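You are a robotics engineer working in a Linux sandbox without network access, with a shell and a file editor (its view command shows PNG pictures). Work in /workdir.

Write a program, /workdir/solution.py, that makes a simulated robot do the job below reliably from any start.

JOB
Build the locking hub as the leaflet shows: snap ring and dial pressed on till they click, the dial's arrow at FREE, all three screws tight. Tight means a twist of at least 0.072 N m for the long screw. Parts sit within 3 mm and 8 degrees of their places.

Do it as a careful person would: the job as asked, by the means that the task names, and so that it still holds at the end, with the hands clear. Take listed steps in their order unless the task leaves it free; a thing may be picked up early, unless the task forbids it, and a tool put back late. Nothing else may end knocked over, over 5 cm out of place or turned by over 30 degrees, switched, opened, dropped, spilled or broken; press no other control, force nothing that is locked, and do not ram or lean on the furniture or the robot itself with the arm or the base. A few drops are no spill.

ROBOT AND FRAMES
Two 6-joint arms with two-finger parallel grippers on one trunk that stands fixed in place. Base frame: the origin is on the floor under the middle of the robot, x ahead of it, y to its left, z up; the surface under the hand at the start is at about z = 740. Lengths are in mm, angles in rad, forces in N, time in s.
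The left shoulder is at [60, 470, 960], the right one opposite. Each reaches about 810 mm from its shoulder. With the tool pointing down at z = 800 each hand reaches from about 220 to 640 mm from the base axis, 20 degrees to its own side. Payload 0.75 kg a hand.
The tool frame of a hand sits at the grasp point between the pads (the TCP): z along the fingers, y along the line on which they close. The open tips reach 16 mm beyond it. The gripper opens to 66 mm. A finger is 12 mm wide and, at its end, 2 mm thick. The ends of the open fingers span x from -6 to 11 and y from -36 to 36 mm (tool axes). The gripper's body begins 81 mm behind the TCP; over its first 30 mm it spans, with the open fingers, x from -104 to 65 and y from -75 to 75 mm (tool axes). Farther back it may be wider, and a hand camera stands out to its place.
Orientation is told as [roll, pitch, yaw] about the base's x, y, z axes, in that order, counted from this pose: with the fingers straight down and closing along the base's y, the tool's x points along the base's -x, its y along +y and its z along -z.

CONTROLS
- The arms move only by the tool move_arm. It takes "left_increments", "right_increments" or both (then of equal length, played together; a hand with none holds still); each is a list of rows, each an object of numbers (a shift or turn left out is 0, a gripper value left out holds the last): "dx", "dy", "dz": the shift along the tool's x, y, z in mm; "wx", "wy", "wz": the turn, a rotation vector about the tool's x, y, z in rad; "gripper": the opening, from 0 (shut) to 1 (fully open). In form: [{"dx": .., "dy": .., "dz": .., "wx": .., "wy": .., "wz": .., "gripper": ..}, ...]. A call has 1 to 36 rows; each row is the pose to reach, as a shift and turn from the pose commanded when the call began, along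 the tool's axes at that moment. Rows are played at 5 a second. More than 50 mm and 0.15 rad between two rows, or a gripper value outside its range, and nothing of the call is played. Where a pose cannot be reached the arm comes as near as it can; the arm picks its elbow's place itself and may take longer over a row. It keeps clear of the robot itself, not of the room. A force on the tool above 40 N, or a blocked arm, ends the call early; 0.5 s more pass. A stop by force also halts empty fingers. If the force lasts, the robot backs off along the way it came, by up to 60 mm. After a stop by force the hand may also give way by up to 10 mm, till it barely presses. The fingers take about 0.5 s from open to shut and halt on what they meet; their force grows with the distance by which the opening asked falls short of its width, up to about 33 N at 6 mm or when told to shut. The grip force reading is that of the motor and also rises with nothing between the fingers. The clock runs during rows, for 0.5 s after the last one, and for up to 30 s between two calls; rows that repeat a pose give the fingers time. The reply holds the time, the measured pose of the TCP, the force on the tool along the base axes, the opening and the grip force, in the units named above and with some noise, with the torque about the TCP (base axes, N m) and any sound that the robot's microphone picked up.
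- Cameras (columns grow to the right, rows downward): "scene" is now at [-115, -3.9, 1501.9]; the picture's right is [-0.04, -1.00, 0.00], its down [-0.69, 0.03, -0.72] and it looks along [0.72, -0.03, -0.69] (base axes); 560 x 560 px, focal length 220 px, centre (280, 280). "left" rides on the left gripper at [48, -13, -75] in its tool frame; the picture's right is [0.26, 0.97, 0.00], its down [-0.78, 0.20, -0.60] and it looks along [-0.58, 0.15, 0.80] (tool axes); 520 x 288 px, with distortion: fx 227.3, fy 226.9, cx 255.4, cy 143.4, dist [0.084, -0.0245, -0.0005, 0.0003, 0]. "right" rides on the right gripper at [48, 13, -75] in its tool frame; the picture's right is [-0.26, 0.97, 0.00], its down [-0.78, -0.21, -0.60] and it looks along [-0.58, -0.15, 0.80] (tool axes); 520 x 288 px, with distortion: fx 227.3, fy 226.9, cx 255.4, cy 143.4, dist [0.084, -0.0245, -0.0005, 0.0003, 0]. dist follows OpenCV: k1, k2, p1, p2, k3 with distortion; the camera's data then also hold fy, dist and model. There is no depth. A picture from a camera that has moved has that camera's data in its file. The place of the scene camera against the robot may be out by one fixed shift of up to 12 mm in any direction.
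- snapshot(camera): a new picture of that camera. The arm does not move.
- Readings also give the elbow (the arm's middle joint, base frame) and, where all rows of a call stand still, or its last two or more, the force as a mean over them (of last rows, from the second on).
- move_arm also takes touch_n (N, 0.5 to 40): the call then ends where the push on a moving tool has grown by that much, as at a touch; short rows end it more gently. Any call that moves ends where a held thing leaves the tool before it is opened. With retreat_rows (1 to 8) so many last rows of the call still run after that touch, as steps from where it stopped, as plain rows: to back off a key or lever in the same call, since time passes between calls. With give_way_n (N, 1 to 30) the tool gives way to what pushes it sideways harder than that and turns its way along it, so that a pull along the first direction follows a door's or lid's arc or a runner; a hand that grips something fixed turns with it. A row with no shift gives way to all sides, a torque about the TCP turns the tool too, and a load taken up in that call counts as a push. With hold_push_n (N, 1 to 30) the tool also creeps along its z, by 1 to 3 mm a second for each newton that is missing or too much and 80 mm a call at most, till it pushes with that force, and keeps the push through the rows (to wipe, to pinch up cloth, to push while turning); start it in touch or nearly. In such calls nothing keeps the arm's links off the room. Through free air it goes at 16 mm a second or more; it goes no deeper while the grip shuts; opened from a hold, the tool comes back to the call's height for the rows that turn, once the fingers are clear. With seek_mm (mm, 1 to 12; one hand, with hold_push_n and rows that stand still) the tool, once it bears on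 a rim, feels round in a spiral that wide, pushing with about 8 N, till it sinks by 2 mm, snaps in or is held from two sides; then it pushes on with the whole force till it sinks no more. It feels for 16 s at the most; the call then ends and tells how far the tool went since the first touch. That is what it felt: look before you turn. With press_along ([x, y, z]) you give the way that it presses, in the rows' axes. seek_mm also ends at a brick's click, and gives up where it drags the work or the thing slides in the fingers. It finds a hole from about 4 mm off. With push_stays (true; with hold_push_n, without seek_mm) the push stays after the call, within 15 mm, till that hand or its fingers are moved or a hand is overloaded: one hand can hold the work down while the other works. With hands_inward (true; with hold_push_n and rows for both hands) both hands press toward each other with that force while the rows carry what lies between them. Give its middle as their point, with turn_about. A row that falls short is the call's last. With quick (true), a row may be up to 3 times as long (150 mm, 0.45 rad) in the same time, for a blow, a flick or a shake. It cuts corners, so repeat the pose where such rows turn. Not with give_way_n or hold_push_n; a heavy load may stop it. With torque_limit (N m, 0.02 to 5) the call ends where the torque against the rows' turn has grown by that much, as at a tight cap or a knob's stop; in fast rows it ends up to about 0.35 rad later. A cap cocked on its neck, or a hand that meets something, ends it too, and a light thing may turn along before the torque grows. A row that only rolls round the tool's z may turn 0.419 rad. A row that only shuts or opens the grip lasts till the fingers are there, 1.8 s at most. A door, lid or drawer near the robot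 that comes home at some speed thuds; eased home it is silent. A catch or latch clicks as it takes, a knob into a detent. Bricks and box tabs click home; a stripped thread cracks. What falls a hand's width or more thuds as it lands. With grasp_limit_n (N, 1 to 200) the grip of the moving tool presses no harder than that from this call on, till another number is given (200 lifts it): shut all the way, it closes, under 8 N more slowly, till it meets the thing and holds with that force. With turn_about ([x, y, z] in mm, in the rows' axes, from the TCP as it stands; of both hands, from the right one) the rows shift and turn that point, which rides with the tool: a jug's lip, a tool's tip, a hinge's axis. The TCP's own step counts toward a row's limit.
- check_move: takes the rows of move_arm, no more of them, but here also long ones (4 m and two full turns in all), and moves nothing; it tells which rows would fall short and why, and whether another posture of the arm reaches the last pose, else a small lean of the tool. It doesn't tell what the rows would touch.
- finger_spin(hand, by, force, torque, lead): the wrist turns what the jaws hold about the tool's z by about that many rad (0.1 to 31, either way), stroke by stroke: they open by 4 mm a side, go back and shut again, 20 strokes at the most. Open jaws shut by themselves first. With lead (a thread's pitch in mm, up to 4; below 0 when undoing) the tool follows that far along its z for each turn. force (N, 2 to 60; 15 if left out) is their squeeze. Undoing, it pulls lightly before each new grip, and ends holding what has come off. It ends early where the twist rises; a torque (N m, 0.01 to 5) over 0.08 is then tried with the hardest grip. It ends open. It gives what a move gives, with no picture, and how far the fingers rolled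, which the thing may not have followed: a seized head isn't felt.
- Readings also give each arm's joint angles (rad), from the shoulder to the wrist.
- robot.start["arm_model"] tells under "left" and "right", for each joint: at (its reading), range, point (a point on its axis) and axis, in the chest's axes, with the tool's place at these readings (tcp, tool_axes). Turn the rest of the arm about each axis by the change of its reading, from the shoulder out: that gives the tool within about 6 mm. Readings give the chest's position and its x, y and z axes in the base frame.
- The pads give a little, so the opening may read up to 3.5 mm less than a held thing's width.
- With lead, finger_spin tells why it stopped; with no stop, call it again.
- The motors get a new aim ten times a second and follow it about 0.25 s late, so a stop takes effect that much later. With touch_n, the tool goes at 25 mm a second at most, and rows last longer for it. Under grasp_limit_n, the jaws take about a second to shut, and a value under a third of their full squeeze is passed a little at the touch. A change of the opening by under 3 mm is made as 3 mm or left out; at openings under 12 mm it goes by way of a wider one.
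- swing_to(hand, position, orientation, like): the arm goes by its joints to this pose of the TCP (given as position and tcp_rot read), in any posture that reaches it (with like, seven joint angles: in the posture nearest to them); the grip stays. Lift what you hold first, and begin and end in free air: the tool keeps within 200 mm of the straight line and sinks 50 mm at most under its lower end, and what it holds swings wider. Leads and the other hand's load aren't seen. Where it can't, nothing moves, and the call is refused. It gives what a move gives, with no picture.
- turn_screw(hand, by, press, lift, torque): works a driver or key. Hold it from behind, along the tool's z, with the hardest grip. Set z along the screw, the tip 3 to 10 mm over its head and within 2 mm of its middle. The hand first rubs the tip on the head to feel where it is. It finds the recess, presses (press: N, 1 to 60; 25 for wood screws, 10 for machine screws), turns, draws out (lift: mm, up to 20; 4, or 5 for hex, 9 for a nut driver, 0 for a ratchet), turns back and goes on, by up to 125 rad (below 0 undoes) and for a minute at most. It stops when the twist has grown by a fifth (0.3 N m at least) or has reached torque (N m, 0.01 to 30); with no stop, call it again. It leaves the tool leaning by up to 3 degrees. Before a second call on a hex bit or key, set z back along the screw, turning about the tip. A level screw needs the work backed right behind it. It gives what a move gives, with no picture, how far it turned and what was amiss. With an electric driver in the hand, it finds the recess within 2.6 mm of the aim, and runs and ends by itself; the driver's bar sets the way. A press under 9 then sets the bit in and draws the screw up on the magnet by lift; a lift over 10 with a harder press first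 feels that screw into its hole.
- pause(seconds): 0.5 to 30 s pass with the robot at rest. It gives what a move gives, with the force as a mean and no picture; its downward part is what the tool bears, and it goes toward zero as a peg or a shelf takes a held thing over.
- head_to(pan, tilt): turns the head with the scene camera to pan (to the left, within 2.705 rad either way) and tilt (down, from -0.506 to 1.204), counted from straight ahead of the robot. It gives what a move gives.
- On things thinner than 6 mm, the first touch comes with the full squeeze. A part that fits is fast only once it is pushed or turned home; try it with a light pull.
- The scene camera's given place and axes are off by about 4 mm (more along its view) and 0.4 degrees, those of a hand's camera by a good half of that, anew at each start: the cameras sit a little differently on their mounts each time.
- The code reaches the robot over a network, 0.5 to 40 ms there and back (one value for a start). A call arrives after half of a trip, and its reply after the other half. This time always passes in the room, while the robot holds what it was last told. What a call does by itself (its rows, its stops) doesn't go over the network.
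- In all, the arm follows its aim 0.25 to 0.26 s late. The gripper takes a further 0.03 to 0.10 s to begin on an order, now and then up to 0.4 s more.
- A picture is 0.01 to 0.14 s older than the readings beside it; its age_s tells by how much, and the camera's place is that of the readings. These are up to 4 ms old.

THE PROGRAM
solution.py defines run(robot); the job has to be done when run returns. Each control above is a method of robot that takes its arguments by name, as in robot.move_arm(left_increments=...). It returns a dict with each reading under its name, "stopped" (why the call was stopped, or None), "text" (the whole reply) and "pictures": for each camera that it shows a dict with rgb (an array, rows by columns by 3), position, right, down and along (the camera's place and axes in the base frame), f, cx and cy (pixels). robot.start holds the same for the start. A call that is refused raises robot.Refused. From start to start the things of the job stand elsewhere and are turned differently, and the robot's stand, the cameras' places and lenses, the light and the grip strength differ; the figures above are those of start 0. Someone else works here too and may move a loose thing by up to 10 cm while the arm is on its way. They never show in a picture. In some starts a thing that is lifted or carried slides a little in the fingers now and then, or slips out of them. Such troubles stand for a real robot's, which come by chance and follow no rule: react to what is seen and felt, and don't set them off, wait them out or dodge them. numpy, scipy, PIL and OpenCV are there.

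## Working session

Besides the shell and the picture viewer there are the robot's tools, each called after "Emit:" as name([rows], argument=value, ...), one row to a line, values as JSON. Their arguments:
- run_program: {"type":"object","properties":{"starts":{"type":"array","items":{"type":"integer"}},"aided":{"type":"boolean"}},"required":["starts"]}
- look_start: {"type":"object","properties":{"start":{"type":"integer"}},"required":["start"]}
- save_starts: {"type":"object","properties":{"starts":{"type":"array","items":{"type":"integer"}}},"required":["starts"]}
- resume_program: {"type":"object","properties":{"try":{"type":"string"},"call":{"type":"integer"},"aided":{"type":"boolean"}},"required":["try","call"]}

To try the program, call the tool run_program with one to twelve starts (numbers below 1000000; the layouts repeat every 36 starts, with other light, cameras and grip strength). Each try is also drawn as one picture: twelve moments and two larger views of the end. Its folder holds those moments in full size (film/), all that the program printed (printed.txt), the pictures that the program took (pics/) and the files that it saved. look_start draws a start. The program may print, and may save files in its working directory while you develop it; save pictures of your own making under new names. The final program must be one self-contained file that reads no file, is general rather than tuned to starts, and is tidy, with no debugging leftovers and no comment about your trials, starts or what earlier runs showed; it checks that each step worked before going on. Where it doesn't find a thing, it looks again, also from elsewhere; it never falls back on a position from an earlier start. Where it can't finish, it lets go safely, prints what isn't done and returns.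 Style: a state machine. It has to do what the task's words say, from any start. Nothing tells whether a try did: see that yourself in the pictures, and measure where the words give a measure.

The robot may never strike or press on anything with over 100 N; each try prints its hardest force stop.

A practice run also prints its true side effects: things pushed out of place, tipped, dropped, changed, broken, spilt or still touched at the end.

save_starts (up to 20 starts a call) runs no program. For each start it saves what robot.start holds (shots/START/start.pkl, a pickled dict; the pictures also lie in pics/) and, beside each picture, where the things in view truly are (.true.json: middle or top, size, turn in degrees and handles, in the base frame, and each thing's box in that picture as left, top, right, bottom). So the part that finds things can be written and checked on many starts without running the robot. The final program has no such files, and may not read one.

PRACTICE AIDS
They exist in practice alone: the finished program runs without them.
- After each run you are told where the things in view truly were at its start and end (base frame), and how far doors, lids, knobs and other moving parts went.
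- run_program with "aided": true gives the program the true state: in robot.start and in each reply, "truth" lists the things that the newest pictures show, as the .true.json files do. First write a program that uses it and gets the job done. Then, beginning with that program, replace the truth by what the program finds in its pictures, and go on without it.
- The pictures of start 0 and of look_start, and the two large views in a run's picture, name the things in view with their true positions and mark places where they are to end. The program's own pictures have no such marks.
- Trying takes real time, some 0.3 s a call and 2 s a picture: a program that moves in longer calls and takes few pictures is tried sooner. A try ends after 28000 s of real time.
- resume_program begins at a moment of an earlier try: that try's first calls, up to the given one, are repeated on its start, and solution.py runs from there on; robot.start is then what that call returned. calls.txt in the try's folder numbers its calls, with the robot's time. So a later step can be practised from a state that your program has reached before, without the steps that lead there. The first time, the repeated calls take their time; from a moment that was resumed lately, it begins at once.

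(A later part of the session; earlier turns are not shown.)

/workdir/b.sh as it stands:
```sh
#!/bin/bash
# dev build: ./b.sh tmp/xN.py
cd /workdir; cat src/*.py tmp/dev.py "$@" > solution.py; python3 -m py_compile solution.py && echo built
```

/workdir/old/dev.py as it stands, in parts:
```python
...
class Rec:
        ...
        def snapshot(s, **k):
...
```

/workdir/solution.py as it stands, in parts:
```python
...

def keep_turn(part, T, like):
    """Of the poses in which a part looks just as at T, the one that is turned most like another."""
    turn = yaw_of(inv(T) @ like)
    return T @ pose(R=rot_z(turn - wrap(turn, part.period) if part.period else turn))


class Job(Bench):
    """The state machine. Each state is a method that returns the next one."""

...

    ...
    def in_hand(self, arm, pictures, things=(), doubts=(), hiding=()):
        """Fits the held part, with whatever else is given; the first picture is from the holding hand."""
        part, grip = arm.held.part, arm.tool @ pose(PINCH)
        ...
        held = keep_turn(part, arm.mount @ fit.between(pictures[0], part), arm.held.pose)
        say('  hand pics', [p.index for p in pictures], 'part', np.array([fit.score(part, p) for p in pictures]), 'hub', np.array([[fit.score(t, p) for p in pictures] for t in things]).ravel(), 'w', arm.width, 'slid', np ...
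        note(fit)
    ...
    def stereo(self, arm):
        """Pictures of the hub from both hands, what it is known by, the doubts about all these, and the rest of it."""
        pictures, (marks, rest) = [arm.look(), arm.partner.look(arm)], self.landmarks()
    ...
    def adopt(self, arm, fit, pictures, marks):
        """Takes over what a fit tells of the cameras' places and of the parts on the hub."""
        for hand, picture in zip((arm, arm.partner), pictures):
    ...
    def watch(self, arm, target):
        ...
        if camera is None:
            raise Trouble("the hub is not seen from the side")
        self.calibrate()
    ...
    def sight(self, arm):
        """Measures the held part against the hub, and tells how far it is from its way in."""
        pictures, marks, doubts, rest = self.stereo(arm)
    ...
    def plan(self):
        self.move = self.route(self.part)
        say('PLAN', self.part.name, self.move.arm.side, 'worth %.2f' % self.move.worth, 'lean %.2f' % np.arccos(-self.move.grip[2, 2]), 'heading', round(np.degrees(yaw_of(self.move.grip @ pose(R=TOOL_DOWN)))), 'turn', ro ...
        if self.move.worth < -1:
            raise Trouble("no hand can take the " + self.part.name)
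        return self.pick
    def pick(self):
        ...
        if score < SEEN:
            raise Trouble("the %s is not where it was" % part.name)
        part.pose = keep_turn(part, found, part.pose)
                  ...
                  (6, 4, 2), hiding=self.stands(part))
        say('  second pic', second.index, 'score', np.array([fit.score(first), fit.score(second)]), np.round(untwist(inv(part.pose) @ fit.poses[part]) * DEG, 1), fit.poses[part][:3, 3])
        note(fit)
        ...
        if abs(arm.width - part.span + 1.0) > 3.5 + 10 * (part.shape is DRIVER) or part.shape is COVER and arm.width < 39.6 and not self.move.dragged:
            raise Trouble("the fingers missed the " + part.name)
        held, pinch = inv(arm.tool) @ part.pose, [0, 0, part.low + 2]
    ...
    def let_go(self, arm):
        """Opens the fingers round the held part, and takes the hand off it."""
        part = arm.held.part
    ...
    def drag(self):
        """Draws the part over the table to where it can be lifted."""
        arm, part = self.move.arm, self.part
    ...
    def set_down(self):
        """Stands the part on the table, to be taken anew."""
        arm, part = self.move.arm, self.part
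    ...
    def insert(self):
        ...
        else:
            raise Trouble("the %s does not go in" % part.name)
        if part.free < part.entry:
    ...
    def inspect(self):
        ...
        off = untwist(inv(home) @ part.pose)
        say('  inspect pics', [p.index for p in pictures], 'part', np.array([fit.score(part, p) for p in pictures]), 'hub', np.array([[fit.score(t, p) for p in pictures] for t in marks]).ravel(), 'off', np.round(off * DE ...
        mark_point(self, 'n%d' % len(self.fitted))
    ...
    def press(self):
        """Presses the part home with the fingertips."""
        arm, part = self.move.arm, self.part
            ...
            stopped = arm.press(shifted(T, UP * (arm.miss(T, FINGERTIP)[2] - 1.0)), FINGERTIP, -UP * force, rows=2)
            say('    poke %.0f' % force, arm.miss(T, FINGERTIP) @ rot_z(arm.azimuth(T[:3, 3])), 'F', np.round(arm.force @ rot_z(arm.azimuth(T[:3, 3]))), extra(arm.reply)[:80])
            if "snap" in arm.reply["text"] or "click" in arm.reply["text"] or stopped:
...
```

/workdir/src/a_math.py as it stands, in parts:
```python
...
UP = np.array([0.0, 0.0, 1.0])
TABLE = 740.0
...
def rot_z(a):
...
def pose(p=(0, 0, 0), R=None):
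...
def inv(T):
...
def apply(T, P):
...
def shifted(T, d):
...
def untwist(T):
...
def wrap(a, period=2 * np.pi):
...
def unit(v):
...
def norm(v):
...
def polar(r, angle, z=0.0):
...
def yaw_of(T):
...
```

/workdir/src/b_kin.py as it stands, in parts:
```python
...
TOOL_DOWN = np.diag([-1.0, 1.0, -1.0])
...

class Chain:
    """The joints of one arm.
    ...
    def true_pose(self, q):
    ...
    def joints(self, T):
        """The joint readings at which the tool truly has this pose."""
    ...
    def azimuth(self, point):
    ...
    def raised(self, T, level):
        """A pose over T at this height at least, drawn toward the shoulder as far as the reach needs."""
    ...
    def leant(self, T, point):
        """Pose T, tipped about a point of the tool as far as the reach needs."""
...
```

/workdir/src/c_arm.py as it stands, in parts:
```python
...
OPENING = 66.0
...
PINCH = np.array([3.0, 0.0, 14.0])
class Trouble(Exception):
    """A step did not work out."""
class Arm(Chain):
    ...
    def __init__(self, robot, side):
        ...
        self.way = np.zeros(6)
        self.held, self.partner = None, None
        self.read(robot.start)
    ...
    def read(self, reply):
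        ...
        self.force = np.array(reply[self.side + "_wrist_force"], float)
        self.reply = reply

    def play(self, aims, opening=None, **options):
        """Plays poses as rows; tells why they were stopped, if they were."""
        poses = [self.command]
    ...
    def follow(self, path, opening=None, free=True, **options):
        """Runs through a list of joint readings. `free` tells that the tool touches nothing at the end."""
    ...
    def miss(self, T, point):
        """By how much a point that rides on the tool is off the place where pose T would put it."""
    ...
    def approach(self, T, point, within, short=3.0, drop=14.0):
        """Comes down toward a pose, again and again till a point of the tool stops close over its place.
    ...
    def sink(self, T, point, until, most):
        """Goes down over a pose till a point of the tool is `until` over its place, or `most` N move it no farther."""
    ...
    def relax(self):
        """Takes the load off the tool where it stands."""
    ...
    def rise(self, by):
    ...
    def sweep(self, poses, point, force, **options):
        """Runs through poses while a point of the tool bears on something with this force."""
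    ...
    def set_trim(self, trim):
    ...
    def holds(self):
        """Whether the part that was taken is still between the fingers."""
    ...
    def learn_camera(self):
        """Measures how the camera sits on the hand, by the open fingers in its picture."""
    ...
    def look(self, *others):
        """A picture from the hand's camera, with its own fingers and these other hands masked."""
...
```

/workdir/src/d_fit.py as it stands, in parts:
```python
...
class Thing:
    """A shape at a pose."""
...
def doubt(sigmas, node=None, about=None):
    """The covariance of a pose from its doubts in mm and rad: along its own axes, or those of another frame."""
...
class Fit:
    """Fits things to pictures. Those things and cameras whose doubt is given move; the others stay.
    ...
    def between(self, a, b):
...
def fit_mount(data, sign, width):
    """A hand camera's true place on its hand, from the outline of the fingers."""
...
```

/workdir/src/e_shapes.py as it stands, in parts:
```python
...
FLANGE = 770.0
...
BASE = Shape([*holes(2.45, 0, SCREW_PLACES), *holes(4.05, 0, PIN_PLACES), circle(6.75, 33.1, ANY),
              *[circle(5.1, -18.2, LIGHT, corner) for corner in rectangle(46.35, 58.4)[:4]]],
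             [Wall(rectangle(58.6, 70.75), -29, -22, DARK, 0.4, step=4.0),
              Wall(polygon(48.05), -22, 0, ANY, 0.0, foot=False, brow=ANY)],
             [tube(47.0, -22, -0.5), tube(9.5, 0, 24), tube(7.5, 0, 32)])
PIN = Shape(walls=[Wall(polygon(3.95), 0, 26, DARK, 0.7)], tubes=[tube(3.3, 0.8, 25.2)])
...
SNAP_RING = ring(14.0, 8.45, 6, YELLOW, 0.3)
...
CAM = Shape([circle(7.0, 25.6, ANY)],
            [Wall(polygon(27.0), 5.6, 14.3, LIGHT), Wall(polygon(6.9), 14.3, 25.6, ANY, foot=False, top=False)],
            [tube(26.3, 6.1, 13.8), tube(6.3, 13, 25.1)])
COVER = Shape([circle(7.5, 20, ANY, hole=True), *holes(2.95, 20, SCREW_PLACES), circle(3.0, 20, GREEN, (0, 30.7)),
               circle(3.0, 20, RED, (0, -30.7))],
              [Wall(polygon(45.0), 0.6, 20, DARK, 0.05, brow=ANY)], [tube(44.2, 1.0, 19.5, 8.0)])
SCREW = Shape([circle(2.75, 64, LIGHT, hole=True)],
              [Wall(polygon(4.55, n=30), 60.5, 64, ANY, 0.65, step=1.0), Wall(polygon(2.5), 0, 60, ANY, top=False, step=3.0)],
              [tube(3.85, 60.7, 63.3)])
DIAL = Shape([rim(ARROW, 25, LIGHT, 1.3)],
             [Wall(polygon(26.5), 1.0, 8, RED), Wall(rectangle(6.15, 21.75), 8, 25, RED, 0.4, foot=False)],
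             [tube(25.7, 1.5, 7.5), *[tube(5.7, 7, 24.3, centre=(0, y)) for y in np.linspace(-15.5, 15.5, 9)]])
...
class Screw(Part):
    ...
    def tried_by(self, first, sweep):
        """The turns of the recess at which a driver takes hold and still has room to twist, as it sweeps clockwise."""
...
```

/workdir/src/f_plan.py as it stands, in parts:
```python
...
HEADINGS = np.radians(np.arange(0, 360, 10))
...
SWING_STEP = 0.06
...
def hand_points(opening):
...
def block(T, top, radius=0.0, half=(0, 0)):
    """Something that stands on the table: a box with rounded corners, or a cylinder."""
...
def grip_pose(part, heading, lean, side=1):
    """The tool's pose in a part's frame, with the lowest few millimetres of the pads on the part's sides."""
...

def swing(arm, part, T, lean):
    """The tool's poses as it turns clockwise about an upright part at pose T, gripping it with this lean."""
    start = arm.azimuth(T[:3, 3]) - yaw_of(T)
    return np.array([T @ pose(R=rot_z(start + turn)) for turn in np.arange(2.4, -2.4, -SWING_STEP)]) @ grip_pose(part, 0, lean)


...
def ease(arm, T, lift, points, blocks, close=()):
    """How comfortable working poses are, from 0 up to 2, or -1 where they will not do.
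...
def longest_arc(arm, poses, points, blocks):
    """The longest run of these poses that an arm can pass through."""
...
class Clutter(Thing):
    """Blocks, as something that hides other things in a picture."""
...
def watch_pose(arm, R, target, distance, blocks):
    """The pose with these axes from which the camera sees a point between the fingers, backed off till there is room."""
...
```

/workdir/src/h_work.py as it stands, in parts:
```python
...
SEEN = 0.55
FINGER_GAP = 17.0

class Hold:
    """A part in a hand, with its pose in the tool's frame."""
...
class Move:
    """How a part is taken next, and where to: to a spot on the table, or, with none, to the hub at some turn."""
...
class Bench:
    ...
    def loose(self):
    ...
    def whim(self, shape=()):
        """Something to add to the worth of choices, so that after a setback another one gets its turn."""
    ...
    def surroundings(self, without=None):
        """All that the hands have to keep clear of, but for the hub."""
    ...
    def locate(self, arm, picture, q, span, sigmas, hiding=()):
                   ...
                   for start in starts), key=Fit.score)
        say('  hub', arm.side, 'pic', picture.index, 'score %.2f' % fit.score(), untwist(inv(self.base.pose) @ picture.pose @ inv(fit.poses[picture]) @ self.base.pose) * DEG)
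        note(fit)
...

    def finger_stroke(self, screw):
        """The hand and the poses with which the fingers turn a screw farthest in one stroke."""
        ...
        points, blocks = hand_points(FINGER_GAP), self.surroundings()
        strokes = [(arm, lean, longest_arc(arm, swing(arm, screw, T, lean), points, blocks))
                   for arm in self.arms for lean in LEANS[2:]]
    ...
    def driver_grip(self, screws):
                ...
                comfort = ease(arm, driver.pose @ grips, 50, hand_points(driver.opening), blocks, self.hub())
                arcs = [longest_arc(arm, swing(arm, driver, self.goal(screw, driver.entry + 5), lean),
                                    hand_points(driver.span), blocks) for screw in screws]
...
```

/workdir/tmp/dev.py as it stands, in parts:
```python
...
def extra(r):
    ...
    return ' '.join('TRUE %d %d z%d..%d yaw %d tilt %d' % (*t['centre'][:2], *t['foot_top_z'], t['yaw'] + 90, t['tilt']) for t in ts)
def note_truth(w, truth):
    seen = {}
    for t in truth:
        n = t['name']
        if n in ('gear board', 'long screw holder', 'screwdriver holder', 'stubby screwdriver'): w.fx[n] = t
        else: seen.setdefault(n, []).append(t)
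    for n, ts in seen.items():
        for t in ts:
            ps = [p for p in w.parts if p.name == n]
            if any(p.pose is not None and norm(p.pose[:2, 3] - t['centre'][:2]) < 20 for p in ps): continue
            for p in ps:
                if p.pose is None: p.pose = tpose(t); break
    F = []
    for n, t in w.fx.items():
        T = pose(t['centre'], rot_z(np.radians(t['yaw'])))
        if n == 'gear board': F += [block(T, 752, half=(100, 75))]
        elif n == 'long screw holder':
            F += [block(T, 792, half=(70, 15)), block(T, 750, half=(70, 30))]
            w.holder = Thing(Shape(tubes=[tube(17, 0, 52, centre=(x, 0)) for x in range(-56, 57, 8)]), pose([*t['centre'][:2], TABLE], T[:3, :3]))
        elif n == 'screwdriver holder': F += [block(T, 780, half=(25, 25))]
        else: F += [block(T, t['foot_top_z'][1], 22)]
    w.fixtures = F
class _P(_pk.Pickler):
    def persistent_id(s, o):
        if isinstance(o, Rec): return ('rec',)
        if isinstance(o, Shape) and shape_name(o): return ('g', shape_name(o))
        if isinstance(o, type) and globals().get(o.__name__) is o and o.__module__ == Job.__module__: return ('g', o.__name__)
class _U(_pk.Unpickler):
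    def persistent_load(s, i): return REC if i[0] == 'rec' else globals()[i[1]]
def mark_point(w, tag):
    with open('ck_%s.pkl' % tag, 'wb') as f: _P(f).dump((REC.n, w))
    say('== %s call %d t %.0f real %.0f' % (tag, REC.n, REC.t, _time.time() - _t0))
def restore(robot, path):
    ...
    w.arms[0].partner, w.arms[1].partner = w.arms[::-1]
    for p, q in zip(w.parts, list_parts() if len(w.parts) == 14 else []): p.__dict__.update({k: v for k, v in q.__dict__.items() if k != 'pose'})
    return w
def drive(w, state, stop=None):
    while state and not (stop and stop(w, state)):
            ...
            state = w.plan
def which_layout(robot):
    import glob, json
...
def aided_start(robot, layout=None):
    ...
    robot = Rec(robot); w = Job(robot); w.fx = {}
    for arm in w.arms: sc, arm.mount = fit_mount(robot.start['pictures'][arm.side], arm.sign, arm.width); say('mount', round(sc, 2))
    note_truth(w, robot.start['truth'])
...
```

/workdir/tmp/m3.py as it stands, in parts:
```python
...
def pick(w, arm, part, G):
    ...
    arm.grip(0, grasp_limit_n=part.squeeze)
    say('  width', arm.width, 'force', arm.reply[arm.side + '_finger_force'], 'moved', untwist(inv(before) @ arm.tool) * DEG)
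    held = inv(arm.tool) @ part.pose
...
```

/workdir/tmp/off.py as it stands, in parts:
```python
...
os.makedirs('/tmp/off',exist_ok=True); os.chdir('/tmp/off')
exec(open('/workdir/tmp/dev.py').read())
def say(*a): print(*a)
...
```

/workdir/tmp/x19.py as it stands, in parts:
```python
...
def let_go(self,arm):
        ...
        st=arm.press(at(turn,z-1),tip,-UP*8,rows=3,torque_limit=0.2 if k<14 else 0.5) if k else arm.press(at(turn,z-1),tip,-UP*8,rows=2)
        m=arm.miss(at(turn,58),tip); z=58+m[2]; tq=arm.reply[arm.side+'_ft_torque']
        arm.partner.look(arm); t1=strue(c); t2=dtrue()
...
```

```bash
cd /workdir && cat > src/k_job.py <<'EOF'


# ---------------------------------------------------------------- the job

RESTING = np.array([6.0, 6.0, 3.0, 0.012, 0.012, 0.15])
IN_HAND = np.array([2.5, 0.5, 2.5, 0.02, 0.1, 0.04])
AT_HUB = np.array([1.5, 1.5, 1.2, 0.006, 0.006, 0.006])
STILL = np.array([0.4, 0.4, 0.4, 0.002, 0.002, 0.002])
IN_PLACE = np.array([0.8, 0.8, 0.6, 0.008, 0.008, 0.02])
FINGERTIP = np.array([7.5, 0.0, 18.0])
BODY_TOP = 34.0
TWISTS = (0.14, 0.08)
PATIENCE = 14


class Job(Survey):
    """The state machine. Each state is a method that returns the next one."""

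    def __init__(self, robot):
        super().__init__(robot)
        self.part, self.move, self.watching, self.driver_rest = None, None, [], None

    def slack_screws(self):
        return [part for part in self.parts if part.shape is SCREW and not part.tight]

    # -- measuring

    def in_hand(self, arm, pictures, things=(), doubts=(), hiding=()):
        """Fits the held part, with whatever else is given; the first picture is from the holding hand."""
        part, grip = arm.held.part, arm.tool @ pose(PINCH)
        part.pose = arm.tool @ arm.held.pose
        doubts = {**dict(doubts), part: doubt(IN_HAND, part, grip) + doubt([0, 0, 0, 0, 0, 0.05])}
        slides = [(0, 0, 0), (0, 0, 0.12), (0, 0, -0.12), (0, 0, 0.24), (0, 0, -0.24), (-1.5, 3, 0), (1.5, -3, 0)]
        fits = [Fit([*things, part], pictures, doubts, starts={part: grip @ twist([x, 0, z, 0, a, 0]) @ inv(grip) @ part.pose},
                    riding={part: pictures[0]}, hiding=hiding) for x, z, a in slides]
        fit = max(fits, key=lambda fit: fit.score(part) + fit.score())
        held = keep_turn(part, arm.mount @ fit.between(pictures[0], part), arm.held.pose)
        say('  hand pics', [p.index for p in pictures], 'part', np.array([fit.score(part, p) for p in pictures]), 'hub', np.array([[fit.score(t, p) for p in pictures] for t in things]).ravel(), 'w', arm.width, 'slid', np.round(untwist(inv(arm.held.pose) @ held) * DEG, 1))
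        note(fit)
        arm.held.pose, part.pose = held, None
        return fit

    def watch(self, arm, target, sides=1):
        """Chooses from where the other hand is to watch this one, and takes it there."""
        self.watching = self.posts(arm, target)[:sides]
        self.man_post(arm)

    def man_post(self, arm):
        eye = arm.partner
        self.travel(eye, self.watching[0], OPENING)
        held = [Thing(arm.held.part.shape, arm.tool @ arm.held.pose)] if arm.held else []
        camera = self.locate(eye, eye.look(arm), eye.q, 14, [6, 6, 6, 0.03, 0.03, 0.03], held)
        if camera is None:
            raise Trouble("the hub is not seen from the side")
        self.calibrate()
        eye.set_trim(camera @ inv(eye.tool @ eye.mount))

    def stereo(self, arm):
        """Pictures of the hub from both hands, what it is known by, the doubts about all these, and the rest of it."""
        pictures, (marks, rest) = [], self.landmarks()
        if len(self.watching) > 1:
            arm.partner.grip(OPENING, 4)
            pictures.append(arm.partner.look(arm))
            self.watching.reverse()
            self.man_post(arm)
        pictures = [arm.look(), *pictures, arm.partner.look(arm)]
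        doubts = {mark: doubt(IN_PLACE) for mark in marks if mark.shape in (CAM, COVER)}
        doubts.update({picture: doubt(STILL if k else AT_HUB, picture, self.base.pose) for k, picture in enumerate(pictures)})
        return pictures, marks, doubts, rest

    def adopt(self, arm, fit, pictures, marks):
        """Takes over what a fit tells of the cameras' places and of the parts on the hub."""
        for hand, picture in ((arm, pictures[0]), (arm.partner, pictures[-1])):
            hand.set_trim(fit.poses[picture] @ inv(picture.pose) @ hand.trim)
        for mark in marks:
            if fit.score(mark) > SEEN:
                mark.pose = fit.poses[mark]

    def sight(self, arm):
        """Measures the held part against the hub, and tells how far it is from its way in."""
        pictures, marks, doubts, rest = self.stereo(arm)
        fit = self.in_hand(arm, pictures, marks, doubts, rest)
        self.adopt(arm, fit, pictures, marks)
        off = untwist(inv(self.goal(self.part, 0, self.move.turn)) @ arm.tool @ arm.held.pose)
        say('    off', np.round(off * DEG, 1), 'cams', *[np.round(untwist(inv(self.base.pose) @ fit.poses[p] @ inv(p.pose) @ self.base.pose) * DEG, 1) for p in pictures], truth_of(self, self.part, arm.tool @ arm.held.pose))
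        return off

    # -- handling

    def aim(self, height):
        """The tool's pose with the held part over its mate, at a height over the flange."""
        arm = self.move.arm
        return arm.leant(self.goal(self.part, height, self.move.turn) @ inv(arm.held.pose), arm.held.pose[:3, 3])

    def enter(self, sides=1):
        """Brings the held part to the hub, and sets it on its mate till the pictures show it lined up and in."""
        arm, part = self.move.arm, self.part
        self.travel(arm, self.aim(part.entry + 13))
        self.watch(arm, self.goal(part, part.entry)[:3, 3], sides)
        self.sight(arm)
        depth = min(4.5, part.entry - part.free)
        for _ in range(7):
            way = arm.approach(self.aim(part.entry), arm.held.pose[:3, 3], 0.55)
            arm.follow([way(height) for height in np.linspace(3, -depth - 0.5, 5)[1:]], free=False)
            say('    stroke', arm.miss(self.aim(part.entry), arm.held.pose[:3, 3]) @ rot_z(arm.azimuth(arm.tool[:3, 3])))
            arm.sink(self.aim(part.entry), arm.held.pose[:3, 3], 1.5 - depth, 3.0)
            off = self.sight(arm)
            if norm(off[:2]) < part.play and norm(off[3:5]) < (0.25 if part.shape is COVER else 0.12):
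                if part.shape is PIN:
                    off[2] = arm.sink(self.aim(0), arm.held.pose[:3, 3], part.free, part.push)
                if off[2] < part.entry - depth + 2.7 or part is self.driver:
                    return off[2]
        raise Trouble("the %s does not go in" % part.name)

    def let_go(self, arm):
        """Opens the fingers round the held part, and takes the hand off it."""
        part = arm.held.part
        arm.relax()
        part.pose, arm.held = arm.tool @ arm.held.pose, None
        arm.grip(min(arm.width + 6, OPENING), 3)
        arm.rise(part.height - part.low + 14)

    def progress(self):
        self.setbacks = 0
        mark_point(self, 'c%d%s' % (len(self.fitted), 't' * (3 - len(self.slack_screws()))))

    # -- states: taking a part

    def choose(self):
        """Takes up the next step of the leaflet."""
        self.part = next((part for part in self.parts if part not in self.fitted), None)
        if self.part is None or self.setbacks > PATIENCE:
            return self.finish
        if self.part.shape is DIAL and self.slack_screws():
            self.part = next((screw for screw in self.slack_screws() if screw.owed > 0), self.driver)
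            if self.part is not self.driver:
                return self.run_down
        return self.search if self.part.pose is None else self.plan

    def plan(self):
        part = self.part
        if part.shape is SCREW:
            part.mate = COVER
        self.move = self.driver_grip(self.slack_screws()) if part is self.driver else self.route(part)
        if self.move.worth < -1:
            raise Trouble("no hand can take the " + part.name)
        say('PLAN', self.part.name, self.move.arm.side, 'worth %.2f' % self.move.worth, 'lean %.2f' % np.arccos(-self.move.grip[2, 2]), 'heading', round(np.degrees(yaw_of(self.move.grip @ pose(R=TOOL_DOWN)))), 'turn', round(np.degrees(self.move.turn)), None if self.move.spot is None else self.move.spot[:2, 3], self.move.dragged, 't', round(REC.t))
        return self.close_in

    def close_in(self):
        """Measures the part from beside it and from just over it."""
        part, arm, grip = self.part, self.move.arm, self.move.grip
        self.use(arm)
        self.travel(arm, self.vantage(arm, part, (part.pose @ grip)[:3, :3]), OPENING)
        first, clutter = arm.look(), [Clutter(self.blocks(part))]
        score, found = spot(part.shape, [first], [part.pose], 12, RESTING, hiding=clutter)
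        say('  first pic', first.index, 'score %.2f' % score, np.round(untwist(inv(part.pose) @ keep_turn(part, found, part.pose)) * DEG, 1), truth_of(self, part, found))
        note_pose(first, part.shape, found)
        if score < SEEN:
            raise Trouble("the %s is not where it was" % part.name)
        part.pose = keep_turn(part, found, part.pose)
        self.travel(arm, shifted(part.pose @ grip, UP * (part.height - part.low + 16)))
        second, ray = arm.look(), unit(part.pose[:3, 3] - first.pose[:3, 3])
        doubts = {part: doubt(RESTING * [0.7, 0.7, 1, 1, 1, 0.6]), first: doubt(STILL, first, part.pose)}
        fit = max((Fit([part], [first, second], doubts, (6, 4, 2), {part: shifted(part.pose, ray * depth)}, hiding=clutter)
                   for depth in (0, -4, 4, -8, 8)), key=lambda fit: fit.score(first) + fit.score(second))
        say('  second pic', second.index, 'score', np.array([fit.score(first), fit.score(second)]), np.round(untwist(inv(part.pose) @ fit.poses[part]) * DEG, 1), fit.poses[part][:3, 3])
        note(fit)
        if min(fit.score(first), fit.score(second)) < 0.75 * SEEN:
            raise Trouble("the two views of the %s do not agree" % part.name)
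        part.pose = keep_turn(part, fit.poses[part], part.pose)
        return self.pick

    def pick(self):
        """Takes the part and lifts it."""
        part, arm, grip = self.part, self.move.arm, self.move.grip
        T = part.pose @ grip
        arm.grip(part.opening, 1)
        way = arm.approach(T, PINCH, 0.8 if part.shape is COVER else 1.2, 8.0, 18.0)
        arm.follow([way(height) for height in (6, 4, 2, 0)], free=part.shape is not COVER)
        if part.shape is COVER:
            arm.press(shifted(T, UP * (arm.miss(T, PINCH)[2] - 1.0)), PINCH, -UP * 8.0, rows=2)
        say('  miss', arm.miss(T, PINCH))
        arm.grip(0, grasp_limit_n=part.squeeze)
        if part.shape is COVER:
            arm.relax()
        say('  width', arm.width, 'force', arm.reply[arm.side + '_finger_force'])
        shallow = part.shape is COVER and arm.width < 39.6 and not self.move.dragged
        if abs(arm.width - part.span + 1.0) > min(3.5, 0.22 * part.span) or shallow:
            raise Trouble("the fingers missed the " + part.name)
        held, pinch = inv(arm.tool) @ part.pose, [0, 0, part.low + 2]
        held[1, 3] += apply(inv(grip), pinch)[1] - apply(held, pinch)[1]
        lift, arm.held, part.pose, q = self.lift(part), Hold(part, held, arm.width), None, arm.q
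        if self.move.dragged:
            return self.drag
        if part is self.driver:
            self.driver_rest = q, held
        arm.rise(lift)
        self.in_hand(arm, [arm.look()])
        return self.tighten if part is self.driver else self.insert if self.move.spot is None else self.set_down

    def drag(self):
        """Draws the part over the table to where it can be lifted."""
        arm, part = self.move.arm, self.part
        T = self.move.spot @ pose(R=rot_z(self.move.turn)) @ inv(arm.held.pose)
        arm.line(shifted(T, UP * (arm.tool[2, 3] - 1.0 - T[2, 3])), 8.0, free=False)
        self.let_go(arm)
        part.pose = pose([*part.pose[:2, 3], TABLE], rot_z(yaw_of(part.pose)))
        return self.choose

    def set_down(self):
        """Stands the part on the table, to be taken anew."""
        arm, part = self.move.arm, self.part
        place = self.move.spot @ pose(R=rot_z(self.move.turn))
        self.use(arm)
        self.travel(arm, shifted(place, UP * 18) @ inv(arm.held.pose))
        self.in_hand(arm, [arm.look()])
        arm.sink(place @ inv(arm.held.pose), arm.held.pose[:3, 3], -8.0, 3.0)
        self.let_go(arm)
        part.pose = pose([*part.pose[:2, 3], TABLE], rot_z(yaw_of(part.pose)))
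        return self.choose

    # -- states: fitting a part

    def insert(self):
        """Enters the held part and lowers it."""
        arm, part = self.move.arm, self.part
        mark_point(self, 'h%d' % len(self.fitted))
        part.pressed, arm.heard = False, False
        self.enter()
        if part.shape is SCREW:
            return self.feed
        if part.free < part.entry and part.shape is not PIN:
            arm.sink(self.aim(0), arm.held.pose[:3, 3], part.free, part.push)
        mark_point(self, 'i%d' % len(self.fitted))
        self.let_go(arm)
        return self.inspect

    def feed(self):
        """Takes a screw on through the body, drawing the cover's hole over the body's on the way."""
        arm, screw = self.move.arm, self.part
        arm.sink(self.aim(0), arm.held.pose[:3, 3], BODY_TOP + 10, 3.0)
        screw.mate = BASE
        for k in range(8):
            aside = polar(0.45 * k ** 0.5, 2.4 * k)
            arm.line(shifted(self.aim(BODY_TOP + 8), aside), 1.5, free=False)
            self.sight(arm)
            arm.line(shifted(self.aim(BODY_TOP + 3), aside), 1.5, free=False)
            if arm.sink(shifted(self.aim(0), aside), arm.held.pose[:3, 3], screw.free, screw.push) < BODY_TOP - 5:
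                self.let_go(arm)
                return self.inspect
        raise Trouble("the screw does not find the body's hole")

    def inspect(self):
        """Measures how the part sits on the hub."""
        arm, part = self.move.arm, self.part
        home = self.goal(part, part.seat, self.move.turn)
        top = apply(home, [0, 0, part.height])
        self.travel(arm, watch_pose(arm, arm.tool[:3, :3], top, 140 + part.radius, self.blocks()), OPENING)
        pictures, marks, doubts, rest = self.stereo(arm)
        part.pose = home
        doubts[part] = doubt([2, 2, 12, 0.1, 0.1, 0.1])
        fits = [Fit([*marks, part], pictures, doubts, starts={part: shifted(home, UP * z)}, hiding=rest)
                for z in np.arange(0, min(part.entry - part.seat, 40) + 3, 3.0)]
        fit = max(fits, key=lambda fit: fit.score(part) + fit.score())
        note(fit)
        self.adopt(arm, fit, pictures, marks)
        part.pose = keep_turn(part, fit.poses[part], home)
        say('  inspect pics', [p.index for p in pictures], 'part', np.array([fit.score(part, p) for p in pictures]), 'hub', np.array([[fit.score(t, p) for p in pictures] for t in marks]).ravel(), 'off', np.round(untwist(inv(home) @ part.pose) * DEG, 1), truth_of(self, part, part.pose))
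        mark_point(self, 'n%d' % len(self.fitted))
        if fit.score(part) < 0.6 * SEEN:
            raise Trouble("the %s is not seen on the hub" % part.name)
        return self.judge

    def judge(self):
        """Decides what the part on the hub still needs."""
        part = self.part
        home = self.goal(part, part.seat, self.move.turn)
        off = untwist(inv(home) @ part.pose)
        lined_up = norm(off[:2]) < part.play + 1.5 and norm(off[3:5]) < 0.15
        seated = lined_up and off[2] < (9.0 if part.shape is SCREW else 2.5)
        if seated and (part.pressed or not part.force):
            if part.shape not in (CAM, COVER, DIAL):
                part.pose = home
            self.fitted.append(part)
            self.progress()
            return self.choose
        self.setbacks += part.pressed or not part.force
        say('  JUDGE not seated', np.round(off * DEG, 1))
        if self.setbacks > PATIENCE:
            return self.finish
        return self.press if lined_up and part.force and part.pose[2, 3] < FLANGE + part.entry else self.plan

    def press(self):
        """Presses the part home with the fingertips."""
        arm, part = self.move.arm, self.part
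        R = arm.tool[:3, :3]
        T = pose(apply(part.pose, [0, 0, part.height]) - R @ FINGERTIP, R)
        self.travel(arm, shifted(T, UP * 16), 20.0 if part.shape is SNAP_RING else 0.0)
        way = arm.approach(T, FINGERTIP, 0.6)
        arm.follow([way(height) for height in (1.5, 0, -1.5)], free=False)
        for force in np.linspace(8, part.force, 6):
            stopped = arm.press(shifted(T, UP * (arm.miss(T, FINGERTIP)[2] - 1.0)), FINGERTIP, -UP * force, rows=2)
            say('    poke %.0f' % force, arm.miss(T, FINGERTIP) @ rot_z(arm.azimuth(T[:3, 3])), 'F', np.round(arm.force @ rot_z(arm.azimuth(T[:3, 3]))), extra(arm.reply)[:80])
            if arm.heard or stopped:
                break
        part.pressed = arm.heard or part.shape is PIN or self.setbacks > 3
        self.setbacks += not part.pressed
        arm.relax()
        arm.rise(20)
        return self.inspect

    # -- states: the screws

    def run_down(self):
        """Runs a screw down with the fingers, stroke by stroke."""
        screw = self.part
        arm, poses = self.finger_stroke(screw)
        if len(poses) < 6:
            raise Trouble("no hand can turn the screw")
        stroke, head = [arm.joints(T) for T in poses[::2]], apply(inv(poses[0]) @ screw.pose, [0, 0, 62])
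        self.use(arm)
        self.travel(arm, shifted(poses[0], UP * 22), FINGER_GAP)
        self.watch(arm, apply(poses[0], head))
        self.park(arm.partner)
        stroke = [arm.joints(T) for T in poses[::2]]
        way = arm.approach(poses[0], head, 1.0, 11.0, 20.0)
        arm.follow([way(height) for height in (8, 5, 2, 0)], grasp_limit_n=200)
        misses = 0
        while screw.owed > 0 and misses < 4:
            start = yaw_of(arm.tool @ pose(R=TOOL_DOWN))
            m0 = arm.miss(poses[0], head)
            stopped = arm.follow([stroke[0], *stroke], 0.0, free=False)
            if 6.2 < arm.width < 10.2 and not stopped:
                screw.owed -= (start - yaw_of(arm.tool @ pose(R=TOOL_DOWN))) % (2 * np.pi)
            else:
                misses += 1
            say('    turn owed %.1f' % screw.owed, 'm0', np.round(m0, 1), 'm1', np.round(arm.miss(poses[::2][-1], head), 1), 'w', arm.width, 'F', np.round(arm.force))
            arm.follow([stroke[-1]] * 2 + (stroke[::-1] if screw.owed > 0 else []), FINGER_GAP)
        arm.rise(25)
        arm.look(); say('   ', truth_of(self, screw, screw.pose))
        mark_point(self, 'r%d' % self.parts.index(screw))
        if screw.owed > 0:
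            raise Trouble("the fingers do not get hold of the screw")
        return self.choose

    def tighten(self):
        """Sets the driver on each screw that its grip suits, and sweeps it round till the twist is reached."""
        arm, driver = self.move.arm, self.driver
        self.setbacks += 1
        mark_point(self, 'd%d' % self.setbacks)
        for screw in self.slack_screws():
            driver.home, points = screw.home, hand_points(arm.width)
            place, grip = self.goal(driver, driver.entry + 3), inv(arm.held.pose)
            poses = longest_arc(arm, swing(arm, place, grip), points, self.surroundings())[:36]
            turns = [yaw_of(inv(place) @ T @ arm.held.pose) for T in poses]
            if not turns or not (screw.tried_by(yaw_of(place) + turns[0], SWING_STEP * len(turns)) & screw.untried).any():
                continue
            self.move.turn = turns[0]
            say('TIGHTEN', self.parts.index(screw), 'arc', round(np.degrees(SWING_STEP * len(turns))), 'from', round(np.degrees(yaw_of(place) + turns[0])), screw.untried.astype(int), truth_of(self, screw, screw.pose))
            if self.enter(sides=2) > driver.entry + 2.5:
                screw.untried[:] = False
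            else:
                screw.tight = self.twist(turns)
                screw.untried &= ~screw.tried_by(yaw_of(place) + turns[0], SWING_STEP * len(turns))
            arm.relax()
            arm.rise(18)
            arm.look(); say('   tight', screw.tight, truth_of(self, screw, screw.pose))
            if screw.tight:
                self.progress()
            elif not screw.untried.any():
                screw.owed, screw.untried[:] = 6 * np.pi, True
        return self.stow

    def twist(self, turns):
        """Sweeps the driver through these turns; tells whether the twist rose to its limit and stayed."""
        arm, driver = self.move.arm, self.driver
        self.park(arm.partner)
        tip, stops = arm.held.pose[:3, 3], []
        height = arm.miss(self.aim(0), tip)[2] - 1.0
        while len(turns) > 1:
            poses = [self.goal(driver, height, turn) @ inv(arm.held.pose) for turn in turns]
            arm.press(poses[0], tip, -UP * 8.0, rows=2)
            stopped = arm.sweep(poses[1:], tip, -UP * 8.0, torque_limit=TWISTS[len(stops) % 2])
            stops.append(yaw_of(inv(self.goal(driver, 0)) @ arm.tool @ arm.held.pose))
            say('    swept from %.0f to %.0f' % (np.degrees(turns[0]), np.degrees(stops[-1])), 'tip', np.round(apply(inv(self.goal(driver, 0)) @ arm.tool, tip), 1), 'tq', arm.reply[arm.side + '_ft_torque'], 'F', np.round(arm.force), 'w', arm.width)
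            if "torque" not in (stopped or ""):
                break
            if len(stops) > 1 and abs(wrap(stops[-1] - stops[-2])) < 0.35:
                return True
            turns = [stops[-1], *[turn for turn in turns if wrap(turn - stops[-1]) < -0.03]]
        return False

    def stow(self):
        """Puts the driver back in its holder."""
        arm, (q, held) = self.move.arm, self.driver_rest
        self.use(arm)
        rest = arm.true_pose(q) @ held
        self.travel(arm, shifted(rest, UP * 54) @ inv(arm.held.pose))
        self.in_hand(arm, [arm.look()])
        for k in range(10):
            T, tip = shifted(rest, polar(1.6 * k ** 0.5, 2.4 * k)) @ inv(arm.held.pose), arm.held.pose[:3, 3]
            arm.approach(shifted(T, UP * 39), tip, 0.8)
            if arm.sink(T, tip, 2.0, 3.0) < 12.0:
                self.let_go(arm)
                arm.look(); say('   stowed', truth_of(self, self.driver, self.driver.pose))
                return self.choose
        raise Trouble("the driver does not go into its holder")

    # -- states: setbacks, and the end

    def recover(self):
        """Frees the hands after a setback. A part that is still held is tried again or put down, another is looked for."""
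        self.setbacks += 1
        for arm in self.arms:
            if not arm.holds():
                arm.held = None
                arm.grip(min(arm.width + 8, OPENING))
            if arm.tool[2, 3] < 900:
                arm.line(arm.raised(arm.tool, arm.tool[2, 3] + 35), 6.0)
        if self.setbacks > PATIENCE + 3:
            return self.finish
        if not any(arm.holds() for arm in self.arms):
            return self.search if self.setbacks <= PATIENCE else self.finish
        if self.part is self.driver:
            return self.stow
        if self.part.shape is SCREW:
            self.part.mate = COVER
            return self.insert
        self.move = self.way_down(self.move.arm)
        return self.set_down if self.move.worth >= 0 else self.insert

    def search(self):
        self.survey()
        return self.choose

    def finish(self):
        for arm in self.arms:
            self.park(arm)
        for part in self.parts:
            if part not in self.fitted:
                print("Not done: the %s is not fitted." % part.name)
            elif part in self.slack_screws():
                print("Not done: a screw is not tight.")
        return None
EOF
cat > src/i_survey.py <<'EOF'


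class Survey(Bench):
    pass
EOF
python3 - <<'EOF'
def sub(path, old, new):
    s=open(path).read(); assert s.count(old)==1, (path, old, s.count(old)); open(path,'w').write(s.replace(old,new))
sub('/workdir/src/f_plan.py','''def swing(arm, part, T, lean):
    """The tool's poses as it turns clockwise about an upright part at pose T, gripping it with this lean."""
    start = arm.azimuth(T[:3, 3]) - yaw_of(T)
    return np.array([T @ pose(R=rot_z(start + turn)) for turn in np.arange(2.4, -2.4, -SWING_STEP)]) @ grip_pose(part, 0, lean)
''','''def swing(arm, T, grip):
    """The tool's poses as it turns clockwise about an upright part that it holds with this grip."""
    start = arm.azimuth(T[:3, 3]) - heading_of(T @ grip)
    return np.array([T @ pose(R=rot_z(start + turn)) for turn in np.arange(2.4, -2.4, -SWING_STEP)]) @ grip
''')
sub('/workdir/src/b_kin.py','''class Chain:''','''def heading_of(T):
    return float(np.arctan2(-T[0, 1], T[1, 1]))


class Chain:''')
sub('/workdir/src/h_work.py','swing(arm, screw, T, lean)','swing(arm, T, grip_pose(screw, 0, lean))')
sub('/workdir/src/h_work.py','swing(arm, driver, self.goal(screw, driver.entry + 5), lean)','swing(arm, self.goal(screw, driver.entry + 3), grips[0])')
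sub('/workdir/src/h_work.py','''    def finger_stroke(self, screw):''','''    def way_down(self, arm):
        """The handiest spot and turn at which the held part can be stood on the table."""
        part, grip, moves = arm.held.part, inv(arm.held.pose), [Move(-9, arm, None, 0.0)]
        for spot in self.spots(part, False):
            poses = np.array([spot @ pose(R=rot_z(turn)) @ grip for turn in HEADINGS])
            comfort = ease(arm, poses, 30, hand_points(part.opening), self.surroundings(), self.hub())
            moves.append(Move(comfort.max() + self.whim(), arm, grip, HEADINGS[comfort.argmax()], spot))
        return max(moves, key=lambda move: move.worth)

    def finger_stroke(self, screw):''')
sub('/workdir/src/h_work.py','''class Hold:''','''def keep_turn(part, T, like):
    """Of the poses in which a part looks just as at T, the one that is turned most like another."""
    turn = yaw_of(inv(T) @ like)
    return T @ pose(R=rot_z(turn - wrap(turn, part.period) if part.period else turn))


class Hold:''')
sub('/workdir/src/c_arm.py','''        self.reply = reply
''','''        self.reply = reply
        self.heard |= any(line.startswith("heard") and ("snap" in line or "click" in line)
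                          for line in reply["text"].splitlines())
''')
sub('/workdir/src/c_arm.py','self.held, self.partner = None, None','self.held, self.partner, self.heard = None, None, False')
s=open('/workdir/src/k_job.py').read()
s=s.replace("yaw_of(arm.tool @ pose(R=TOOL_DOWN))","heading_of(arm.tool)").replace('''        stroke, head = [arm.joints(T) for T in poses[::2]], apply(inv(poses[0]) @ screw.pose, [0, 0, 62])
''','''        head = apply(inv(poses[0]) @ screw.pose, [0, 0, 62])
''')
open('/workdir/src/k_job.py','w').write(s)
# dev
s=open('/workdir/tmp/dev.py').read()
a=s.index('def note_truth'); b=s.index('class _P(')
s=s[:a]+'''def note_truth(w, truth):
    seen = {}
    for t in truth:
        n = t['name']
        if n in ('gear board', 'long screw holder', 'screwdriver holder'): w.fx[n] = t
        else: seen.setdefault(n, []).append(t)
    for n, ts in seen.items():
        for t in ts:
            ps = [p for p in (*w.parts, w.driver) if p.name == n]
            if any(p.pose is not None and norm(p.pose[:2, 3] - t['centre'][:2]) < 20 for p in ps): continue
            for p in ps:
                if p.pose is None:
                    p.pose = tpose(t) if p is not w.driver else pose([*t['handles'][0][:2], 743], rot_z(np.radians(t['yaw']) * 0)); break
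    F = []
    for n, t in w.fx.items():
        T = pose(t['centre'], rot_z(np.radians(t['yaw'])))
        if n == 'gear board': F += [block(T, 752, half=(100, 75))]
        elif n == 'long screw holder': F += [block(T, 792, half=(70, 15)), block(T, 750, half=(70, 30))]
        elif n == 'screwdriver holder': F += [block(T, 780, half=(25, 25))]
    w.fixtures = F
def aided_survey(w):
    for arm in w.arms: w.park(arm)
    REC.snapshot(camera='scene')
    for p in w.loose():
        if p is w.part or sum(q.name == p.name for q in w.parts) == 1 and any(t['name'] == p.name for t in REC.truth): p.pose = None
    note_truth(w, REC.truth)
    if w.part.pose is None and w.part.shape in (PIN, SCREW):
        arm = w.arms[0]; arm.look(); note_truth(w, REC.truth)
    say('SEARCH', w.part.name, None if w.part.pose is None else w.part.pose[:3, 3], truth_of(w, w.part, np.eye(4)))
    if w.part.pose is None: raise SystemExit
if not hasattr(Survey, 'survey'): Survey.survey = aided_survey
'''+s[b:]
a=s.index('def drive('); b=s.index('def which_layout')
s=s[:a]+'''def drive(w, state, stop=None, most=5):
    n = 0
    try:
        while state and not (stop and stop(w, state)):
            try: state = state()
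            except Trouble as t:
                say('TROUBLE', t); n += 1
                if n > most: print('too many troubles'); return
                state = w.recover
    except SystemExit: pass
    say('END t %.0f fitted %d' % (REC.t, len(w.fitted)))
'''+s[b:]
s=s.replace("for arm in w.arms: sc, arm.mount = fit_mount(robot.start['pictures'][arm.side], arm.sign, arm.width); say('mount', round(sc, 2))","for arm in w.arms: arm.learn_camera()")
s=s.replace("p.__dict__.update({k: v for k, v in q.__dict__.items() if k != 'pose'})","p.__dict__.update({k: v for k, v in q.__dict__.items() if k not in ('pose', 'mate', 'owed', 'untried', 'tight', 'pressed')})")
open('/workdir/tmp/dev.py','w').write(s)
EOF
cat > tmp/x20.py <<'EOF'
def run(robot):
    w=aided_start(robot)
    drive(w,w.choose)
EOF
./b.sh tmp/x20.py; python3 - <<'EOF'
import pickle
T=pickle.load(open('/workdir/tmp/truths.pkl','rb'))
for n in T:
    d={}
    for t in T[n]: d.setdefault(t['name'],[]).append(t)
    print(n,'cover',d['hub cover'][0]['centre'][:2],'drv',[ (t['centre'][:2],t['yaw'],t['handles']) for t in d.get('stubby screwdriver',[])],'holder',[(t['centre'][:2],t['yaw']) for t in d.get('screwdriver holder',[])],'pins',[(t['centre'],t['tilt']) for t in d.get('dowel pin',[])],[(t['name'],t['tilt']) for t in T[n] if t['tilt']>8 and t['name'] in('drive gear','return spring')])
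EOF
```

```text
built
0 cover [598.0, -135.0] drv [] holder [] pins [([429.0, 261.0, 765.0], 0), ([466.0, 19.0, 753.0], 0)] []
1 cover [500.0, -16.0] drv [([658.0, -155.0], -109.0, [[659.0, -152.0, 820.0]])] holder [([657.0, -151.0], -102.0)] pins [([433.0, 255.0, 744.0], 90), ([436.0, 504.0, 753.0], 0)] [('drive gear', 24)]
2 cover [560.0, 71.0] drv [([515.0, -96.0], -66.0, [[514.0, -93.0, 820.0]])] holder [([512.0, -93.0], -59.0)] pins [([393.0, 91.0, 761.0], 0), ([602.0, 339.0, 753.0], 0)] []
3 cover [589.0, -146.0] drv [([598.0, -251.0], -99.0, [[599.0, -247.0, 820.0]])] holder [([597.0, -246.0], -93.0)] pins [([574.0, 271.0, 753.0], 0), ([335.0, 127.0, 753.0], 0)] []
4 cover [623.0, 7.0] drv [([556.0, -339.0], -59.0, [[554.0, -336.0, 820.0]])] holder [([552.0, -336.0], -53.0)] pins [([286.0, 100.0, 753.0], 0), ([522.0, 220.0, 753.0], 0)] []
5 cover [621.0, -44.0] drv [([616.0, -228.0], -111.0, [[617.0, -225.0, 820.0]])] holder [] pins [([387.0, 155.0, 765.0], 0), ([299.0, 250.0, 744.0], 90)] []
6 cover [609.0, -81.0] drv [] holder [] pins [([571.0, 341.0, 753.0], 0), ([428.0, 141.0, 753.0], 0)] [('return spring', 12)]
7 cover [553.0, -3.0] drv [([647.0, -158.0], -78.0, [[646.0, -154.0, 820.0]])] holder [] pins [([319.0, 434.0, 753.0], 0), ([613.0, 174.0, 753.0], 0)] []
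8 cover [422.0, -93.0] drv [([584.0, -175.0], -93.0, [[585.0, -172.0, 820.0]])] holder [([583.0, -171.0], -87.0)] pins [([511.0, 138.0, 753.0], 0)] [('drive gear', 16)]
9 cover [661.0, -126.0] drv [] holder [] pins [([529.0, 403.0, 753.0], 0), ([682.0, 215.0, 753.0], 0)] []
10 cover [603.0, 8.0] drv [([555.0, -277.0], -97.0, [[555.0, -274.0, 820.0]])] holder [([554.0, -273.0], -90.0)] pins [([452.0, 330.0, 765.0], 0)] [('drive gear', 32), ('return spring', 20)]
11 cover [519.0, -357.0] drv [([627.0, -194.0], -83.0, [[626.0, -190.0, 820.0]])] holder [([625.0, -190.0], -77.0)] pins [([392.0, 68.0, 753.0], 0)] [('drive gear', 15)]
12 cover [583.0, -175.0] drv [([531.0, -299.0], -97.0, [[531.0, -296.0, 820.0]])] holder [([529.0, -295.0], -91.0)] pins [([606.0, 134.0, 753.0], 0), ([474.0, 257.0, 753.0], 0)] [('drive gear', 33)]
13 cover [589.0, -184.0] drv [] holder [] pins [([530.0, 38.0, 753.0], 0), ([281.0, 178.0, 753.0], 0)] [('drive gear', 28)]
```

```bash
cd /workdir && python3 - <<'EOF'
def sub(path, old, new):
    s=open(path).read(); assert s.count(old)==1, (path, old, s.count(old)); open(path,'w').write(s.replace(old,new))
sub('src/k_job.py','''score, found = spot(part.shape, [first], [part.pose], 12, RESTING, hiding=clutter)''','''score, found = spot(part.shape, [first], [part.pose], 12, RESTING, part.period, hiding=clutter)''')
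sub('src/k_job.py','''        part.pose = keep_turn(part, found, part.pose)
        self.travel''','''        before, part.pose = part.pose, keep_turn(part, found, part.pose)
        if abs(yaw_of(inv(before) @ part.pose)) > 0.2:
            self.setbacks += 1
            return self.choose
        self.travel''')
EOF
./b.sh tmp/x20.py
```

```text
built
```

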